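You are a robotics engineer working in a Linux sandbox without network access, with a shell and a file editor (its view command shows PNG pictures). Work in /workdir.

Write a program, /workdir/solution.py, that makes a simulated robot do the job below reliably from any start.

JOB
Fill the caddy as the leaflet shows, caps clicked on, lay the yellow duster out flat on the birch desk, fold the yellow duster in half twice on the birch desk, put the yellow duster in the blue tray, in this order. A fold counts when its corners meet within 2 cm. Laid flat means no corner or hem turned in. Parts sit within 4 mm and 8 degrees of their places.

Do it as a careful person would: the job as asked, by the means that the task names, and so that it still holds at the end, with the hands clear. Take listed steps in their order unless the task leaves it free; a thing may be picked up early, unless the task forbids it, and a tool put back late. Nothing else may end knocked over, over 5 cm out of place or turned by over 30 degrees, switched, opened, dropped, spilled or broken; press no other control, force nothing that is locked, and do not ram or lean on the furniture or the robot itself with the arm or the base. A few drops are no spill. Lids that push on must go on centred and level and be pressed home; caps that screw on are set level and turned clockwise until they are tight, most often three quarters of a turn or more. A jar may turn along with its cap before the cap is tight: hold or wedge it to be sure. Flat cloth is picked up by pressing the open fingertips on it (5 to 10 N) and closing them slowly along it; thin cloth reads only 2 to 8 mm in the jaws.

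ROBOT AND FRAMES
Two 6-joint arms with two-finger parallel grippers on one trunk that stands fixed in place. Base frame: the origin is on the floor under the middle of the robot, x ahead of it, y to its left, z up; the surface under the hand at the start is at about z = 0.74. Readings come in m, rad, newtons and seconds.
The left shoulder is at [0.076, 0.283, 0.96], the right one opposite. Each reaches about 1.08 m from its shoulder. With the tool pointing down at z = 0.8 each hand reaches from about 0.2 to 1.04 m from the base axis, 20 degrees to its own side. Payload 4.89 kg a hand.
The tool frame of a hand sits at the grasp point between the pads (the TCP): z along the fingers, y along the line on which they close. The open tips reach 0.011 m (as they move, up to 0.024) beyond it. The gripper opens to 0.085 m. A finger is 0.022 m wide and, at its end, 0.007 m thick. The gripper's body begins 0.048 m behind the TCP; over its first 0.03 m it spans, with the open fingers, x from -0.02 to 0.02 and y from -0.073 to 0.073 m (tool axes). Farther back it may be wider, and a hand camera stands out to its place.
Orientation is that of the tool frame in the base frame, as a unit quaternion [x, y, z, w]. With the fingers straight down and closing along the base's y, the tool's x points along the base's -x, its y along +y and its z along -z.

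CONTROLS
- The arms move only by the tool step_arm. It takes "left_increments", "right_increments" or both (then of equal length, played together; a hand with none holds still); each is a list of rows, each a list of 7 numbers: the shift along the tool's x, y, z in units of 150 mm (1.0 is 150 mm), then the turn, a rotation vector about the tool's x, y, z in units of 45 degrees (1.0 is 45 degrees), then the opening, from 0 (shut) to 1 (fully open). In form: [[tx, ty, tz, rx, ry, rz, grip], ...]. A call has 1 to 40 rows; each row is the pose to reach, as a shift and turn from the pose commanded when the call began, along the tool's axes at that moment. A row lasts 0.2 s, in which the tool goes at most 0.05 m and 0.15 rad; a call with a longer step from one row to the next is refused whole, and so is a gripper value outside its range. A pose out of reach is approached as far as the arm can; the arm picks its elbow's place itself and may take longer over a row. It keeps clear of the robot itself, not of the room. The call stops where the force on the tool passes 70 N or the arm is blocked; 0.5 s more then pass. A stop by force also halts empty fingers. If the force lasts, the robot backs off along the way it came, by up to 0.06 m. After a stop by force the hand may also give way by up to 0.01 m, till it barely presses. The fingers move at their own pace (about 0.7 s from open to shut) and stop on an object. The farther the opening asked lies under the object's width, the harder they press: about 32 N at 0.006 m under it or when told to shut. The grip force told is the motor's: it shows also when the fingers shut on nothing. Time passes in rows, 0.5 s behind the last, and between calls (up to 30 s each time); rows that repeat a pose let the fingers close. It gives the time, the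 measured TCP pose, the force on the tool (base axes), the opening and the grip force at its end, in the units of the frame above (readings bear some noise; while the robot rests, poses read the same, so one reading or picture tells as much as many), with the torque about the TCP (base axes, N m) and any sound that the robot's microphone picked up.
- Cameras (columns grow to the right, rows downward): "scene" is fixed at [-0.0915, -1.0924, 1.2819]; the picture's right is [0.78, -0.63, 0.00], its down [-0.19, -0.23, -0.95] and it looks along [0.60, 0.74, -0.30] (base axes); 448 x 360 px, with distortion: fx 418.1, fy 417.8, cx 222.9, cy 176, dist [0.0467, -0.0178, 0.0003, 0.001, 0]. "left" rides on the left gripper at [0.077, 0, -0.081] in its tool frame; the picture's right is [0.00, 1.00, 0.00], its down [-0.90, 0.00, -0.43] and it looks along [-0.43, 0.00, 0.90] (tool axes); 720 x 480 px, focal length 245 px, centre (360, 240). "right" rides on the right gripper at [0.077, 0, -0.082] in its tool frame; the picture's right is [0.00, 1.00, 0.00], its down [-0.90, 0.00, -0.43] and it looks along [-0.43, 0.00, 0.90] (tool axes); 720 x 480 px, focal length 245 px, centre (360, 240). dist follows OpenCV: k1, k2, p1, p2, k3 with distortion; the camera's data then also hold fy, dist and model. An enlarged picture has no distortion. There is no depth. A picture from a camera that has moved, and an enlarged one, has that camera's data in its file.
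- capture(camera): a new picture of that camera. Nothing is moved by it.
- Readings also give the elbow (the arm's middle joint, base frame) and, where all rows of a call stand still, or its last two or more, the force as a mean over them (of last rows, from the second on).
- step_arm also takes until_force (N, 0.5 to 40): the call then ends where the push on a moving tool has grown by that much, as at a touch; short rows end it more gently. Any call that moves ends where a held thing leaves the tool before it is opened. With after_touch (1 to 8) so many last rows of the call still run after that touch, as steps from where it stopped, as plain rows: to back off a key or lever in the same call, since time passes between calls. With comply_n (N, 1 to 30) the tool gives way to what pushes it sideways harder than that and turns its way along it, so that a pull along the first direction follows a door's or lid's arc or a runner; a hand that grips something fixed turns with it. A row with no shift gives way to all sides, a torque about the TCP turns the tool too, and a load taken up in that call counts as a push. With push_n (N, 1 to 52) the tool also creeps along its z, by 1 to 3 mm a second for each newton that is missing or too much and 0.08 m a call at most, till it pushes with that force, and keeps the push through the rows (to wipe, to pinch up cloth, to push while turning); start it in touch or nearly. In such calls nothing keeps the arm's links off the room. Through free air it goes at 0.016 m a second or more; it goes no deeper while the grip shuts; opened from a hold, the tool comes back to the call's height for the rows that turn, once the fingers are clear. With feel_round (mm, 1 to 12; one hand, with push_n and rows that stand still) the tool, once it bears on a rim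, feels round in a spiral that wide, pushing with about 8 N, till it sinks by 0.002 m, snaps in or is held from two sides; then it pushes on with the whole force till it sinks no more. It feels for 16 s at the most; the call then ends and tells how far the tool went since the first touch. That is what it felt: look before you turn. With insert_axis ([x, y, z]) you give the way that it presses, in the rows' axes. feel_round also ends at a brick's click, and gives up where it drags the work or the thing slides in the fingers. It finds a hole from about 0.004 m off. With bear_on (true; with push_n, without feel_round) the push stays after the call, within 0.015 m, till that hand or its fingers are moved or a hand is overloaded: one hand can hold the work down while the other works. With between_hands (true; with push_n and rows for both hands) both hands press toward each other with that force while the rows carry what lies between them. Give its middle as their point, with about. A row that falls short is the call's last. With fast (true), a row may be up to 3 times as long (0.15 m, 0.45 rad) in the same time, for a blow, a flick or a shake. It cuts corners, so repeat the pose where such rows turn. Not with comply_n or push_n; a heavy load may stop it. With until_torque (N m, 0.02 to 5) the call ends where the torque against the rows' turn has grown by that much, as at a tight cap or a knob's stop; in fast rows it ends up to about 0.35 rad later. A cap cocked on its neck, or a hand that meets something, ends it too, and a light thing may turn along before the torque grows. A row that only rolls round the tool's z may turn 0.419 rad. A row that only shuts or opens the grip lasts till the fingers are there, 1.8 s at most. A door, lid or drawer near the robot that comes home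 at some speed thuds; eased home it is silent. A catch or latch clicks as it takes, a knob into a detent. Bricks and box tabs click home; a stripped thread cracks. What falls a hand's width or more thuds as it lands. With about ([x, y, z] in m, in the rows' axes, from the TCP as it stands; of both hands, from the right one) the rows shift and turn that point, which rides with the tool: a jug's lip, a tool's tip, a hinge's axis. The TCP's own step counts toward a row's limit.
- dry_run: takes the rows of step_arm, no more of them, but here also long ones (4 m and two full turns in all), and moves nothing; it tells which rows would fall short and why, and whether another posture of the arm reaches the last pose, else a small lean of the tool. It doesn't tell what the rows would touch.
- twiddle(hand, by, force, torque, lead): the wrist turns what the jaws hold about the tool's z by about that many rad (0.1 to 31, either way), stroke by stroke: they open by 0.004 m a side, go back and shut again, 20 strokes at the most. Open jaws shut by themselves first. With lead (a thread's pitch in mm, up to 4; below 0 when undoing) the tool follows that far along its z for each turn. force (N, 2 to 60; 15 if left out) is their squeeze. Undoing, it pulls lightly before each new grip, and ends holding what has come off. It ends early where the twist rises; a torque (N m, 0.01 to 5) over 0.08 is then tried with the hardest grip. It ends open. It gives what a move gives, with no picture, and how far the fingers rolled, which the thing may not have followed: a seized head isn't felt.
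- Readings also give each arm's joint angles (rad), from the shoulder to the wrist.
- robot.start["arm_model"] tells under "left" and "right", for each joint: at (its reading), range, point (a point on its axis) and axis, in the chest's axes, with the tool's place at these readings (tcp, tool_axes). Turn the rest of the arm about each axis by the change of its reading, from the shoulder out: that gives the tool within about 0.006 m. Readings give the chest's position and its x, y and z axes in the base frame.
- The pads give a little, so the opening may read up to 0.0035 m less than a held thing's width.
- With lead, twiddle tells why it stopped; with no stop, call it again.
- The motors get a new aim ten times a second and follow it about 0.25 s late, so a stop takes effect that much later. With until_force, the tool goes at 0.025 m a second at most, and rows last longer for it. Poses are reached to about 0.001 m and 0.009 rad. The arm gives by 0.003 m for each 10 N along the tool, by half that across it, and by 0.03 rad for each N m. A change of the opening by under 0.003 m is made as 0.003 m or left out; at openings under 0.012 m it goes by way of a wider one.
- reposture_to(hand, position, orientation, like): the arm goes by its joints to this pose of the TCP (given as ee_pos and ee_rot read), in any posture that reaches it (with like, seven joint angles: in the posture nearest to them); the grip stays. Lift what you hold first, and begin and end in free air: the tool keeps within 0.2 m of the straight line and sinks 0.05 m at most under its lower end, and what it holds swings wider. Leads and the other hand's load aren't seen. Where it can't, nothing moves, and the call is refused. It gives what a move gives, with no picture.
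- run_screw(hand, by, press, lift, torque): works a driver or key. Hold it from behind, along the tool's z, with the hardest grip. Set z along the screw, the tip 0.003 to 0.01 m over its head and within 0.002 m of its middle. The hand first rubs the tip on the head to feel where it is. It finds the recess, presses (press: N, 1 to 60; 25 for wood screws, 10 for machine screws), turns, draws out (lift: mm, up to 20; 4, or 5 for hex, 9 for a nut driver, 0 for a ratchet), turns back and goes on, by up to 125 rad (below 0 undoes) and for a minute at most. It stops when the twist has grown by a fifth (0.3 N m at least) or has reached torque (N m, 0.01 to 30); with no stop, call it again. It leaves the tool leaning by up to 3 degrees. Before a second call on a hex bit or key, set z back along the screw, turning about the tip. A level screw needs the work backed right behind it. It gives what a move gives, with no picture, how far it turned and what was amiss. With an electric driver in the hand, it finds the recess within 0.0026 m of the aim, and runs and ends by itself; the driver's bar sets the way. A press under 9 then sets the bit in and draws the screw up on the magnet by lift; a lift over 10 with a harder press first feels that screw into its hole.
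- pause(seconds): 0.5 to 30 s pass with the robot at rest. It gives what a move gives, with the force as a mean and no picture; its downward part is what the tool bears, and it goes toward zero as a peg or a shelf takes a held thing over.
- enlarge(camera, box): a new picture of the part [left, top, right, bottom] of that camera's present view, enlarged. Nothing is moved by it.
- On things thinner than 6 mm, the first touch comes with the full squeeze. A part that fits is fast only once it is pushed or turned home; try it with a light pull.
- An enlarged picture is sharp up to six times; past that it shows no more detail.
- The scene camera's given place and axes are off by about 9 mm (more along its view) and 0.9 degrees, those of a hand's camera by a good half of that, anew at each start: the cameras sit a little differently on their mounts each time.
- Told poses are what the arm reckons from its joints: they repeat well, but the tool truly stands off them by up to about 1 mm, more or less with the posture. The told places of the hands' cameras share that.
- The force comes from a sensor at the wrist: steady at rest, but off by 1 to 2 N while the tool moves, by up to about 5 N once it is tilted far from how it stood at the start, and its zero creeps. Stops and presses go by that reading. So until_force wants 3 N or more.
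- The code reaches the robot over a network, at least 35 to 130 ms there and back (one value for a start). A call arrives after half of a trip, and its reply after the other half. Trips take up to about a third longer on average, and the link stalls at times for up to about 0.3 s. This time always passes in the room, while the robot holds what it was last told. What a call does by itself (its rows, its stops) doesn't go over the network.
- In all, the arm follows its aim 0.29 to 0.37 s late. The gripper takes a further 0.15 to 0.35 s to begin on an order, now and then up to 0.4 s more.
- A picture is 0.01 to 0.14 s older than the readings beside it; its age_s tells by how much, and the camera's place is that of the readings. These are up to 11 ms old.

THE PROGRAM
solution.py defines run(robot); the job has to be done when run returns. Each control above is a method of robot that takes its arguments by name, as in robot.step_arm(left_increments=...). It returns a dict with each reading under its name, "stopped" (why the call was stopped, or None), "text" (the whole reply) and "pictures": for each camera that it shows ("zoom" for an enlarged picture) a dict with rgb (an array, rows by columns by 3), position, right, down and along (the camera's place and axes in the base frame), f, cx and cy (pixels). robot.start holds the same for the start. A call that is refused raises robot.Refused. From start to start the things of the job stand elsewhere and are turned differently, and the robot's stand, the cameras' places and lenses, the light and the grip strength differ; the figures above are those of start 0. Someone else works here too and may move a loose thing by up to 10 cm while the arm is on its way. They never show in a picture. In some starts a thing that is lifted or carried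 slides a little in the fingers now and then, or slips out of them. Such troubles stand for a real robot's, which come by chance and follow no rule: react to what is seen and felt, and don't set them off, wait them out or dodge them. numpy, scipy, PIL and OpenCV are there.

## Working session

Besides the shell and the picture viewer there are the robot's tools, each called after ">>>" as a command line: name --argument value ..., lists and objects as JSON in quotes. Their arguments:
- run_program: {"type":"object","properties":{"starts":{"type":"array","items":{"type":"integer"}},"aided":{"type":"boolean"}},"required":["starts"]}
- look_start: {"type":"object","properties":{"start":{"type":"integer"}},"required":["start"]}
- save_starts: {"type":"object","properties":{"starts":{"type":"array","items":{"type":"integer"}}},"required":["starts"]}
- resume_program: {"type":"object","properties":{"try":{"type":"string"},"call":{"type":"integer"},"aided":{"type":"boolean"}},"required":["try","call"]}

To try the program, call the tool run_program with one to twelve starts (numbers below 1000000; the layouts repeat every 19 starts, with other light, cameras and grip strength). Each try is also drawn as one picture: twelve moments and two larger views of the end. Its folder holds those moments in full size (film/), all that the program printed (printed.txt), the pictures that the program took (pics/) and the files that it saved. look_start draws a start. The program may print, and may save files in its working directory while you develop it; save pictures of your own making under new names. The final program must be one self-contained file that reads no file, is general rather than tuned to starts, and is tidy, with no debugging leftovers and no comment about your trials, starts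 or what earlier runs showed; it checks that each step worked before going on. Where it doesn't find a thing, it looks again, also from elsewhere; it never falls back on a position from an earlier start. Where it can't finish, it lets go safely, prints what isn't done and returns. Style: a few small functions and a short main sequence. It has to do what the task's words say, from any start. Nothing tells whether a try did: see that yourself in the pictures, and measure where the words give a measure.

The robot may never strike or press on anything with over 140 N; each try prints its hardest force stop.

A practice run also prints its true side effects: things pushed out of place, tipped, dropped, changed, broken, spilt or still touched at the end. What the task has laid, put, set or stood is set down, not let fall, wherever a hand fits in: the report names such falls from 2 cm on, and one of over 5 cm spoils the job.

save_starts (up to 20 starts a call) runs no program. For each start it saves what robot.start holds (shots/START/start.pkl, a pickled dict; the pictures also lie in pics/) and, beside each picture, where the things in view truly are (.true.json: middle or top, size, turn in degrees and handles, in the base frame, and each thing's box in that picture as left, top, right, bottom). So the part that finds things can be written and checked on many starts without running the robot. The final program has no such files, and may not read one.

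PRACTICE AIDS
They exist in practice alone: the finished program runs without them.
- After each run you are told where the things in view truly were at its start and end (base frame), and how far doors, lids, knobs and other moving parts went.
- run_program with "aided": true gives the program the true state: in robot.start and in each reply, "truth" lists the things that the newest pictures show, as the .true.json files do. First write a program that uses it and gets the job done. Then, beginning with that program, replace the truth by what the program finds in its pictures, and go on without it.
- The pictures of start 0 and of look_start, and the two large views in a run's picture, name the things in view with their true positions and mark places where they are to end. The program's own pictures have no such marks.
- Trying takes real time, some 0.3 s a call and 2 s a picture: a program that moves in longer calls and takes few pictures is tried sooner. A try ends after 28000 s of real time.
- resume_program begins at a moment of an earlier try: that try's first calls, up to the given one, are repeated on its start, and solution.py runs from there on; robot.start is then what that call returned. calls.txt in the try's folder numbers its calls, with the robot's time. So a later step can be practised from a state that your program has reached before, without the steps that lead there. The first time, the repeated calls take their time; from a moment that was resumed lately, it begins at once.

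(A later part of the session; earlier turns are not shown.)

```bash
cd /workdir; diff old/src_039/g_cloth.py src/g_cloth.py; diff old/src_039/h_fold.py src/h_fold.py | head -200; ls runs | tail -45
```

```text
5c5
< PATIENCE = 880
---
> PATIENCE = 1000
234a235,240
> def make_way(arms, hand):
>     """Before the right hand works alone, the left one leaves its lookout."""
>     if hand == "right":
>         arms.move(left=[pose((0.5, 0.5, 1.1))])
> 
> 
282,283c288
<     if hand == "right":
<         arms.move(left=[pose((0.5, 0.5, 1.1))])
---
>     make_way(arms, hand)
342a348,352
> def missing(outline):
>     """How far the outline stays from each of its corners."""
>     return norm((outline[:, None] - corners_of(outline))[..., :2]).min(0)
> 
> 
346,348c356,358
<     sides, missing = norm(np.roll(corners, -1, 0) - corners), norm((outline[:, None] - corners)[..., :2]).min(0)
<     log('sheet', r3(sides, 4), r3(missing), round(area(outline) / length / width, 3), r3(corners[:, :2]))  # dev
<     return abs(sides - size).max() < slack and missing.max() < slack + 0.0025 and abs(area(outline) - size[0] * size[1]) < 1.2 * slack * size.max()
---
>     sides, excess = norm(np.roll(corners, -1, 0) - corners), (area(outline) - size[0] * size[1]) / size.max()
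>     log('sheet', r3(sides, 4), r3(missing(outline)), round(area(outline) / length / width, 3), r3(corners[:, :2]))  # dev
>     return max(*abs(sides - size), *missing(outline), abs(excess) / 1.2) < slack
387,402c397,413
< def lay_flat(arms, lane):
<     """Open the duster out till it lies flat and square in the lane. Gives its corners."""
<     drawn, widest, stale, slack = None, 0.0, 0, 0.009
<     while True:
<         outline = see_cloth(arms, lane)
<         corners, share = corners_of(outline), area(outline) / SIDE ** 2
<         if is_sheet(outline, SIDE, SIDE, slack) and norm(corners.mean(0) - lane.middle) < 0.08 and abs(heading(axis_of(corners))) < 0.2:
<             return corners
<         if arms.now["t"] > PATIENCE:
<             raise Trouble("the duster couldn't be laid flat")
<         if share > 0.9:
<             drawn, slack = np.zeros(3), min(slack + 0.002, 0.019)
<         widest, stale = (share, 0) if share > 1.1 * widest else (widest, stale + 1)
<         if stale > (3 if widest < 0.75 else 6):
<             drawn, widest, stale = None, 0.0, 0
<         drawn = open_out(arms, lane, outline, drawn, stale * (0.3 if share > 0.9 else 1))
---
> def smooth_corners(arms, lane, outline):
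>     """Stroke out corners that are turned up: one finger holds the cloth, the other moves off over the corner."""
>     corners = corners_of(outline)
>     for corner in corners[missing(outline) > 0.0065]:
>         inward = unit(corners.mean(0) - corner)
>         hand = "left" if inward[Y] < 0 else "right"
>         if ends := [p for p in poses_at(Grip(corner + 0.045 * inward, inward, 0.08)) if lane.admits(hand, p)]:
>             start = pose(ends[0][:3] + 0.033 * inward, ends[0][YAW], 0.014, 0.025 * np.cross(UP, inward))
>             make_way(arms, hand)
>             arms.move(**{hand: [but(start, z=0.89)]})
>             if touch_down(arms, {hand: start}):
>                 work_fingers(arms, {hand: -0.033 * inward}, 0.08, 5)
>             log('WIPED', hand, r3(corner))  # dev
>             let_go(arms)
>     return see_cloth(arms, lane) if missing(outline).max() > 0.0065 else outline
> 
> 
5,7c5,10
< BEARING = 1.38
< # The fingertips' way over a fold, in halves of its span: travel and height, and the hand's roll.
< FOLD_WAY = (0.292, 0.357, 0.45), (0.584, 0.714, 0.9), (0.981, 0.97, 1.5), (1.28, 0.755, 1.85), (1.596, 0.52, 2.2), (1.888, 0.261, 2.55)
---
> BEARING = 1.45
> SKEW = 0.62
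> # The fingertips' ways from the desk's edge: travel and height in halves of the cloth's length, and the hand's roll.
> LIFT = (0.29, 0.36, 0.45), (0.58, 0.71, 0.9)
> FOLD = *LIFT, (0.98, 0.97, 1.5), (1.28, 0.755, 1.85), (1.6, 0.52, 2.2), (1.905, 0.26, 2.55)
> TURN_OVER = *LIFT, (0.75, 1.3, 1.4), (0.5, 2.25, 1.57), *[(0.17, 2.25, 1.57)] * 4, (0.17, 2.0, 1.57), (1.7, 0.55, 2.2), (2.24, 0.26, 2.55)
46c49
< def at_edge(arms, lane, length, width, work):
---
> def at_edge(arms, lane, length, width, work, *details):
60c63
<         elif work(arms, lane, corners):
---
>         elif work(arms, lane, corners, *details):
70c73
<     above, under = [at(0.004, 0.06, 0.12), at(0.004, 0.06, 0.04)], [at(0.004, 0.06, -0.033), at(0.004, 0, -0.033), at()]
---
>     above, under = [at(0.007, 0.06, 0.12), at(0.007, 0.06, 0.04)], [at(0.007, 0.06, -0.033), at(0.007, 0, -0.033), at(0.002, 0, -0.006), at()]
89c92
< def fold_way(hand, tip, near, far, last_lean, gap=0.0):
---
> def fold_way(hand, tip, near, far, way, last_lean, gap=0.0):
93,94c96,97
<     return [pointing(hand, tip + half * (travel * along + height * UP), BEARING + 0.13 * travel, np.interp(travel, (0.5, 1.5), (1.05, last_lean)), gap, roll)
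<             for travel, height, roll in FOLD_WAY]
---
>     return [pointing(hand, tip + half * (travel * along + height * UP), BEARING + 0.095 * travel, np.interp(travel, (0.5, 1.5), (1.05, last_lean)), gap, roll)
>             for travel, height, roll in way]
97,98c100,101
< def fold_over(arms, lane, corners):
<     """Take the overhanging end by its corners and lay it on the far end."""
---
> def lay_over(arms, lane, corners, way):
>     """Take the overhanging end by its corners and carry it over to the far side."""
103c106,107
<             ways[hand], last = fold_way(hand, tips[hand], near, far, lean), fold_way(hand, tips[hand], near, far, lean, 0.02)[-1]
---
>             ways[hand] = fold_way(hand, tips[hand], near, far, way, lean)
>             last = fold_way(hand, tips[hand], near, far, way, lean, 0.02)[-1]
130c134
< def trailing(tip, bearing, lean, skew=BEARING - np.pi / 4, gap=0.0):
---
> def trailing(tip, bearing, lean, skew):
133c137
<     return backed(pose_of(tip, turn, gap), fingertip(gap))
---
>     return backed(pose_of(tip, turn, 0.0), fingertip(0.0))
140c144
<     way = (0.27, 0.29, -0.1, 0.6), (0.25, 0.235, -0.1, 0.6), (0.17, 0.15, 0.1, 0.6), (0.06, 0.07, 0.4, 0.6), (0.0, 0.022, 0.5, 0.5)
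---
>     way = (0.27, 0.29, -0.1, SKEW), (0.25, 0.235, -0.1, SKEW), (0.17, 0.15, 0.1, SKEW), (0.06, 0.07, 0.4, SKEW), (0.0, 0.022, 0.5, SKEW - 0.12)
149c153
<     arms.move(left=[pose((0.5, 0.5, 1.1))])
---
>     make_way(arms, "right")
155c159
<                      (((0, 0, 0.03), 1.05, 0), ((0.03, 0.03, 0.12), 0.7, 0.3), ((0.09, 0.09, 0.26), 0.0, 0.6))] + way[:1] + way[:-1], step=0.025)
---
>                      (((0, 0, 0.03), 1.05, 0), ((0.03, 0.03, 0.12), 0.7, 0.3), ((0.09, 0.09, 0.26), 0.0, SKEW))] + way[:1] + way[:-1], step=0.025)
173a178,208
> def lay_flat(arms, lane):
>     """Open the duster out till it lies flat and square in the lane. A corner tucked under is stroked out from the other face."""
>     drawn, widest, stale, slack, turned = None, 0.0, 0, 0.01, False
>     while arms.now["t"] < PATIENCE:
>         outline = see_cloth(arms, lane)
>         corners, share = corners_of(outline), area(outline) / SIDE ** 2
>         nearly = is_sheet(outline, SIDE, SIDE, 0.024) and norm(corners.mean(0) - lane.middle) < 0.08 and abs(heading(axis_of(corners))) < 0.2
>         if nearly:
>             outline = smooth_corners(arms, lane, outline)
>             if is_sheet(outline, SIDE, SIDE, slack):
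>                 return
>             slack = min(slack + 0.0005, 0.013)
>         if turned := nearly and not turned:
>             log('  pair 0 flip')  # dev
>             at_edge(arms, lane, SIDE, SIDE, lay_over, TURN_OVER)
>             continue
>         widest, stale = (share, 0) if share > 1.1 * widest else (widest, stale + 1)
>         if stale > (3 if widest < 0.75 else 6):
>             drawn, widest, stale = None, 0.0, 0
>         elif share > 0.9:
>             drawn = np.zeros(3)
>         drawn = open_out(arms, lane, outline, drawn, stale * (0.3 if share > 0.9 else 1))
>     raise Trouble("the duster couldn't be laid flat and folded")
> 
> 
> def check_fold(arms, lane, length, width):
>     corners = see_sheet(arms, lane, length, width)
>     for k in (0, 1):
>         zoom(arms, corners[k], corners, f'{length}_{k}')  # dev
> 
> 
175c210
<     for attempt in range(6):
---
>     while True:
178c213
<             at_edge(arms, lane, SIDE, SIDE, fold_over)
---
>             at_edge(arms, lane, SIDE, SIDE, lay_over, FOLD)
180c215,216
<             at_edge(arms, lane, SIDE, HALF, fold_over)
---
>             check_fold(arms, lane, SIDE, HALF)
>             at_edge(arms, lane, SIDE, HALF, lay_over, FOLD)
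181a218
>             check_fold(arms, lane, HALF, HALF)
187d223
<     raise Trouble("the duster couldn't be folded and put in the tray")
036_start15
036_start16
036_start17
036_start18
036_start7
036_start8
036_start9
037_start0
037_start1
037_start11
037_start12
037_start14
037_start18
037_start2
037_start3
037_start4
037_start6
037_start7
037_start8
038_start0
038_start1
038_start11
038_start12
038_start14
038_start16
038_start18
038_start2
038_start4
038_start6
038_start7
038_start8
039_start16
039_start18
039_start19
039_start20
039_start21
039_start22
039_start23
039_start24
039_start25
039_start32
039_start34
039_start36
040_start22
041_start19
```

```bash
cd /workdir && cat tools/nearflat.py; python3 tools/nearflat.py 039 16 18 19 20 21 22 23 24 25 32 34 36 2>&1 | cut -c1-220
```

```text
import sys,re,ast,numpy as np
run=sys.argv[1]
for s in sys.argv[2:]:
    L=open(f'/workdir/runs/{run}_start{s}/log.txt').read().split('\n'); n=0; cur=None
    for l in L:
        if l.startswith('LOOK'):
            m=re.search(r't \S+ (\(.*\))',l); cur=(l.split()[1],ast.literal_eval(m[1])) if m else None; sh=None; pin=[]; hang=''
        if l.startswith('sheet') and cur: sh=[np.array(ast.literal_eval(x))*1e3 for x in re.findall(r'\[[^\[\]]*\]',l)[:2]]; ar=l.split('] ')[2].split()[0]
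        if l.startswith('PINCH'): pin.append(''.join(f"{h}{float(o)*1e4:.0f}" for h,o in re.findall(r"'(\w)', ([0-9.]+)",l)))
        if l.startswith('HANG'): hang=l.split()[1][0]+l.split()[3]+' '+'/'.join(f'{float(o)*1e4:.0f}' for o in re.findall(r'\(([0-9.]+),',l))
        if (l.startswith('  pair') or l.startswith('GAPS')) and cur:
            k,(op,top,C)=cur; C=np.array(C)*1e3
            if op>0.9 and n<12 and sh:
                n+=1; print(s,k,op,'true',np.linalg.norm(C-np.roll(C,1,0),axis=1).round().astype(int),'z',(C[:,2]-740).round().astype(int),'| seen',sh[0].round().astype(int),sh[1].round().astype(int),ar,'|',l.split()[2][:4] if 'pair' in l else 'OK',*pin,hang)
            cur=None
            if l.startswith('GAPS'): break
18 26 0.96 true [351 325 353 353] z [6 1 1 1] | seen [359 352 329 352] [4 9 3 3] 0.986 | hem l34r15 r23 T0.249 34/23
19 26 0.98 true [330 357 344 330] z [3 7 1 1] | seen [351 348 354 357] [ 4  4 21  3] 1.008 | hem l20r24 T0.257 20/24
19 27 1.0 true [331 355 351 332] z [4 3 1 1] | seen [356 349 352 357] [ 4  4 21  2] 1.014 | hem l20r24 T0.258 17/24
19 28 0.99 true [329 354 353 333] z [6 3 1 1] | seen [355 348 352 358] [ 5  3 20  1] 1.012 | hem l14r24 l31 T0.249 27/24
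19 29 0.95 true [280 329 345 330] z [2 4 1 1] | seen [354 349 342 350] [ 6  4 22 40] 0.975 | rot 
20 25 0.98 true [344 330 331 350] z [ 1 12  1  2] | seen [356 351 349 351] [ 5  6  6 17] 1.004 | part l21r21 T0.25 21/21
20 26 0.96 true [351 325 338 348] z [ 2 18  1  3] | seen [349 357 335 347] [2 5 7 8] 0.98 | hem l29r16 r29 F0.235 29/29
20 27 0.96 true [347 333 295 318] z [ 2 18  1 13] | seen [348 346 353 353] [15 28  1  4] 0.99 | rot 
21 24 0.95 true [294 296 351 343] z [1 1 3 1] | seen [341 337 354 351] [ 3 27 11  6] 0.966 | hem l25r25 T0.247 21/25
21 25 0.98 true [333 325 354 340] z [1 2 5 1] | seen [352 354 347 353] [ 3 16  6  2] 1.002 | hem l25r29 T0.246 25/29
23 22 0.96 true [344 331 353 351] z [11  2  9  1] | seen [354 336 347 354] [6 2 2 3] 0.984 | hem l32r24 F0.254 32/24
23 23 0.96 true [349 345 322 341] z [4 3 1 1] | seen [341 345 351 352] [ 5 12  3  6] 0.982 | hem l24r24 T0.248 24/24
25 30 0.97 true [351 318 299 350] z [ 2  4  4 11] | seen [348 358 355 342] [39  9  3  3] 0.991 | hem l32r20 F0.251 32/20
25 31 0.97 true [354 323 300 352] z [ 2  4  5 10] | seen [348 360 356 345] [39  5  2  3] 1.0 | hem l23r20 F0.259 23/20
34 24 0.95 true [350 319 347 353] z [ 1 10  6  1] | seen [359 349 324 355] [7 1 6 4] 0.978 | rot 
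36 33 0.95 true [290 343 349 316] z [ 5 12  2  1] | seen [352 361 349 332] [ 1  8  8 28] 0.982 | hem l23r29 F0.25 23/29
36 34 0.96 true [300 345 349 325] z [ 5 12  3  1] | seen [355 360 347 339] [ 3  7  5 26] 0.993 | hem l20r29 F0.253 20/29
```

```bash
cd /workdir && ls runs/041_start19 | head -80; grep -E "LOOK|sheet|pair|WIPED|STATE|EDGE" runs/041_start19/log.txt | cut -c1-250
```

```text
c04_under.jpg
c05_gripped.jpg
c06_laid.jpg
c15_under.jpg
c16_gripped.jpg
c17_laid.jpg
c26_under.jpg
c27_gripped.jpg
c28_laid.jpg
calls.txt
film
film.png
log.txt
look0.jpg
look1.jpg
look10.jpg
look11.jpg
look12.jpg
look13.jpg
look14.jpg
look18.jpg
look19.jpg
look2.jpg
look20.jpg
look21.jpg
look22.jpg
look23.jpg
look24.jpg
look25.jpg
look3.jpg
look7.jpg
look8.jpg
look9.jpg
o0.pkl
o1.pkl
o10.pkl
o11.pkl
o12.pkl
o13.pkl
o14.pkl
o18.pkl
o19.pkl
o2.pkl
o20.pkl
o21.pkl
o22.pkl
o23.pkl
o24.pkl
o25.pkl
o3.pkl
o7.pkl
o8.pkl
o9.pkl
pics
printed.txt
solution.py
LOOK 0 call 2 t 575.0 (1.0, 0.756, [[0.432, 0.321, 0.744], [0.434, -0.034, 0.743], [0.785, -0.041, 0.741], [0.762, 0.29, 0.741]])
sheet [0.3558, 0.3497, 0.3519, 0.3567] [0.004, 0.004, 0.021, 0.001] 1.014 [[0.431, -0.036], [0.787, -0.037], [0.781, 0.313], [0.43, 0.32]]
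WIPED left [0.781, 0.313, 0.74]
LOOK 1 call 10 t 592.8 (0.99, 0.755, [[0.46, 0.344, 0.744], [0.463, -0.011, 0.743], [0.816, -0.012, 0.741], [0.791, 0.321, 0.741]])
sheet [0.3539, 0.3489, 0.3504, 0.3548] [0.004, 0.003, 0.016, 0.0] 1.008 [[0.461, -0.013], [0.815, -0.009], [0.808, 0.34], [0.457, 0.341]]
  pair 0 flip
LOOK 2 call 12 t 594.0 (0.99, 0.755, [[0.46, 0.344, 0.744], [0.463, -0.011, 0.743], [0.816, -0.012, 0.741], [0.791, 0.321, 0.741]])
sheet [0.3537, 0.3488, 0.3507, 0.3548] [0.004, 0.002, 0.017, 0.001] 1.008 [[0.462, -0.013], [0.815, -0.009], [0.808, 0.34], [0.457, 0.342]]
EDGE [0.084, 0.079] 0.039 0.004 0.012
LOOK 3 call 20 t 610.1 (0.99, 0.753, [[0.381, 0.305, 0.737], [0.381, -0.047, 0.739], [0.735, -0.053, 0.741], [0.715, 0.283, 0.741]])
sheet [0.3563, 0.3495, 0.3487, 0.3528] [0.005, 0.002, 0.016, 0.001] 1.007 [[0.38, -0.051], [0.736, -0.049], [0.732, 0.3], [0.383, 0.302]]
EDGE [0.005, 0.003] 0.0 0.0 0.005
STATE under [[385, 302, 20], [384, -46, 14], [735, -53, 1], [715, 283, 1]] 499 [(0.0704, 0.1), (0.07, 0.1)]
STATE gripped [[383, 304, 16], [383, -48, 14], [734, -51, 1], [712, 285, 1]] 499 [(0.002, 32.3), (0.0017, 27.7)]
STATE laid [[769, 298, 65], [777, -47, 55], [438, -53, 3], [504, 271, 1]] 486 [(0.002, 31.6), (0.0017, 28.0)]
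LOOK 7 call 33 t 646.4 (0.95, 0.756, [[0.788, 0.31, 0.741], [0.792, -0.042, 0.741], [0.439, -0.054, 0.743], [0.504, 0.271, 0.741]])
sheet [0.3687, 0.3542, 0.3141, 0.3551] [0.015, 0.007, 0.002, 0.014] 0.975 [[0.425, -0.053], [0.794, -0.043], [0.783, 0.311], [0.469, 0.299]]
  pair 2.76 hem [0.753, 0.279] [0.752, -0.002]
LOOK 8 call 45 t 676.2 (0.96, 0.76, [[0.817, 0.324, 0.741], [0.742, 0.039, 0.741], [0.465, -0.039, 0.743], [0.48, 0.303, 0.758]])
sheet [0.3408, 0.348, 0.3558, 0.3584] [0.003, 0.046, 0.004, 0.011] 0.987 [[0.465, -0.042], [0.805, -0.025], [0.816, 0.323], [0.46, 0.316]]
  pair 2.32 part [0.494, -0.009] [0.503, 0.278]
LOOK 9 call 61 t 713.5 (0.9, 0.764, [[0.738, 0.342, 0.741], [0.768, -0.006, 0.741], [0.439, -0.04, 0.741], [0.426, 0.277, 0.754]])
sheet [0.3352, 0.3578, 0.3139, 0.3463] [0.009, 0.011, 0.005, 0.01] 0.926 [[0.439, -0.049], [0.772, -0.011], [0.736, 0.345], [0.426, 0.297]]
  pair 2.58 hem [0.708, 0.307] [0.725, 0.031]
LOOK 10 call 73 t 744.5 (0.95, 0.76, [[0.808, 0.328, 0.742], [0.743, 0.043, 0.742], [0.468, -0.037, 0.741], [0.471, 0.304, 0.755]])
sheet [0.3438, 0.3455, 0.3515, 0.3552] [0.009, 0.048, 0.003, 0.009] 0.976 [[0.466, -0.044], [0.809, -0.018], [0.807, 0.327], [0.456, 0.311]]
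  pair 1.7 part [0.499, -0.005] [0.501, 0.277]
LOOK 11 call 85 t 776.9 (0.95, 0.755, [[0.768, 0.317, 0.742], [0.768, -0.033, 0.741], [0.436, -0.051, 0.743], [0.434, 0.287, 0.752]])
sheet [0.335, 0.3579, 0.3444, 0.3447] [0.001, 0.012, 0.002, 0.012] 0.969 [[0.436, -0.046], [0.771, -0.039], [0.766, 0.319], [0.422, 0.298]]
WIPED right [0.771, -0.039, 0.74]
WIPED left [0.422, 0.298, 0.74]
LOOK 12 call 98 t 806.2 (0.97, 0.751, [[0.81, 0.279, 0.742], [0.803, -0.071, 0.741], [0.458, -0.075, 0.744], [0.463, 0.272, 0.751]])
sheet [0.3503, 0.354, 0.3483, 0.3472] [0.001, 0.011, 0.001, 0.005] 0.997 [[0.458, -0.071], [0.808, -0.074], [0.805, 0.28], [0.457, 0.276]]
  pair 0 flip
LOOK 13 call 100 t 807.2 (0.97, 0.751, [[0.81, 0.279, 0.742], [0.803, -0.071, 0.741], [0.458, -0.075, 0.744], [0.463, 0.272, 0.751]])
sheet [0.3504, 0.3543, 0.3491, 0.3474] [0.002, 0.01, 0.001, 0.005] 0.999 [[0.457, -0.072], [0.808, -0.074], [0.806, 0.28], [0.457, 0.276]]
EDGE [0.083, 0.083] -0.023 0.003 0.002
LOOK 14 call 107 t 821.4 (0.97, 0.751, [[0.732, 0.299, 0.742], [0.722, -0.05, 0.741], [0.376, -0.052, 0.737], [0.379, 0.293, 0.748]])
sheet [0.3437, 0.3511, 0.3402, 0.3473] [0.002, 0.009, 0.001, 0.003] 0.976 [[0.384, -0.05], [0.727, -0.053], [0.728, 0.298], [0.388, 0.297]]
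EDGE [-0.001, 0.002] -0.002 -0.002 -0.006
STATE under [[732, 299, 2], [722, -50, 1], [380, -49, 22], [383, 287, 20]] 495 [(0.0704, 0.1), (0.07, 0.1)]
STATE gripped [[732, 299, 2], [722, -50, 1], [377, -50, 16], [380, 294, 13]] 498 [(0.0017, 27.0), (0.002, 28.4)]
STATE laid [[488, 302, 1], [496, -29, 1], [768, -51, 60], [767, 290, 64]] 454 [(0.0017, 27.0), (0.0017, 27.7)]
LOOK 18 call 120 t 858.7 (0.91, 0.755, [[0.488, 0.302, 0.741], [0.495, -0.029, 0.741], [0.783, -0.056, 0.741], [0.784, 0.295, 0.741]])
sheet [0.3127, 0.3527, 0.3285, 0.3548] [0.009, 0.001, 0.005, 0.004] 0.924 [[0.467, -0.055], [0.78, -0.053], [0.782, 0.3], [0.454, 0.299]]
  pair 3.48 hem [0.489, 0.27] [0.504, -0.022]
LOOK 19 call 136 t 897.3 (0.87, 0.765, [[0.48, 0.297, 0.743], [0.463, -0.012, 0.741], [0.743, -0.041, 0.741], [0.75, 0.311, 0.741]])
sheet [0.3044, 0.3498, 0.3176, 0.356] [0.001, 0.001, 0.004, 0.023] 0.892 [[0.438, -0.032], [0.743, -0.036], [0.748, 0.313], [0.431, 0.324]]
  pair 4.11 hem [0.715, 0.281] [0.713, -0.007]
LOOK 20 call 148 t 927.9 (0.96, 0.766, [[0.472, 0.343, 0.741], [0.494, 0.018, 0.741], [0.8, -0.028, 0.741], [0.818, 0.323, 0.741]])
sheet [0.3249, 0.3537, 0.3592, 0.3527] [0.014, 0.003, 0.005, 0.016] 0.976 [[0.476, -0.005], [0.8, -0.026], [0.815, 0.327], [0.456, 0.347]]
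  pair 3.42 hem [0.781, 0.295] [0.771, 0.008]
LOOK 21 call 160 t 960.2 (0.97, 0.755, [[0.468, 0.294, 0.741], [0.507, -0.044, 0.753], [0.833, -0.033, 0.741], [0.814, 0.319, 0.741]])
sheet [0.3414, 0.3546, 0.3517, 0.3527] [0.012, 0.003, 0.007, 0.006] 0.996 [[0.493, -0.055], [0.834, -0.03], [0.814, 0.324], [0.463, 0.296]]
WIPED right [0.493, -0.055, 0.74]
WIPED left [0.814, 0.324, 0.74]
LOOK 22 call 173 t 992.0 (0.93, 0.767, [[0.417, 0.23, 0.741], [0.473, -0.085, 0.751], [0.793, -0.075, 0.741], [0.759, 0.276, 0.741]])
sheet [0.3392, 0.3513, 0.3537, 0.3262] [0.012, 0.007, 0.01, 0.005] 0.952 [[0.46, -0.091], [0.799, -0.07], [0.765, 0.279], [0.414, 0.232]]
  pair 0 flip
LOOK 23 call 175 t 993.1 (0.93, 0.767, [[0.417, 0.23, 0.741], [0.473, -0.085, 0.751], [0.793, -0.075, 0.741], [0.759, 0.276, 0.741]])
sheet [0.339, 0.3516, 0.3547, 0.3264] [0.012, 0.006, 0.011, 0.005] 0.954 [[0.46, -0.092], [0.798, -0.071], [0.765, 0.279], [0.414, 0.232]]
EDGE [0.078, 0.039] -0.055 0.099 0.121
LOOK 24 call 183 t 1008.8 (0.95, 0.753, [[0.382, 0.284, 0.734], [0.395, -0.048, 0.752], [0.729, -0.066, 0.741], [0.729, 0.286, 0.741]])
sheet [0.3427, 0.354, 0.3476, 0.3407] [0.005, 0.004, 0.008, 0.005] 0.977 [[0.389, -0.057], [0.731, -0.065], [0.731, 0.289], [0.384, 0.284]]
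EDGE [0.007, -0.001] -0.011 -0.005 0.025
LOOK 25 call 190 t 1021.9 (0.95, 0.749, [[0.384, 0.295, 0.736], [0.382, -0.036, 0.738], [0.721, -0.066, 0.741], [0.729, 0.286, 0.741]])
sheet [0.3301, 0.3513, 0.3499, 0.344] [0.002, 0.004, 0.008, 0.005] 0.964 [[0.393, -0.049], [0.723, -0.064], [0.732, 0.288], [0.383, 0.295]]
EDGE [-0.0, 0.0] -0.001 -0.034 -0.002
STATE under [[385, 294, 14], [389, -34, 18], [721, -66, 1], [729, 286, 1]] 493 [(0.07, 0.1), (0.0704, 0.1)]
STATE gripped [[385, 295, 15], [390, -36, 7], [720, -65, 1], [728, 287, 1]] 492 [(0.002, 31.9), (0.0017, 31.5)]
STATE laid [[765, 282, 64], [756, -54, 46], [517, -62, 1], [521, 289, 1]] 429 [(0.002, 31.6), (0.0017, 31.3)]
```

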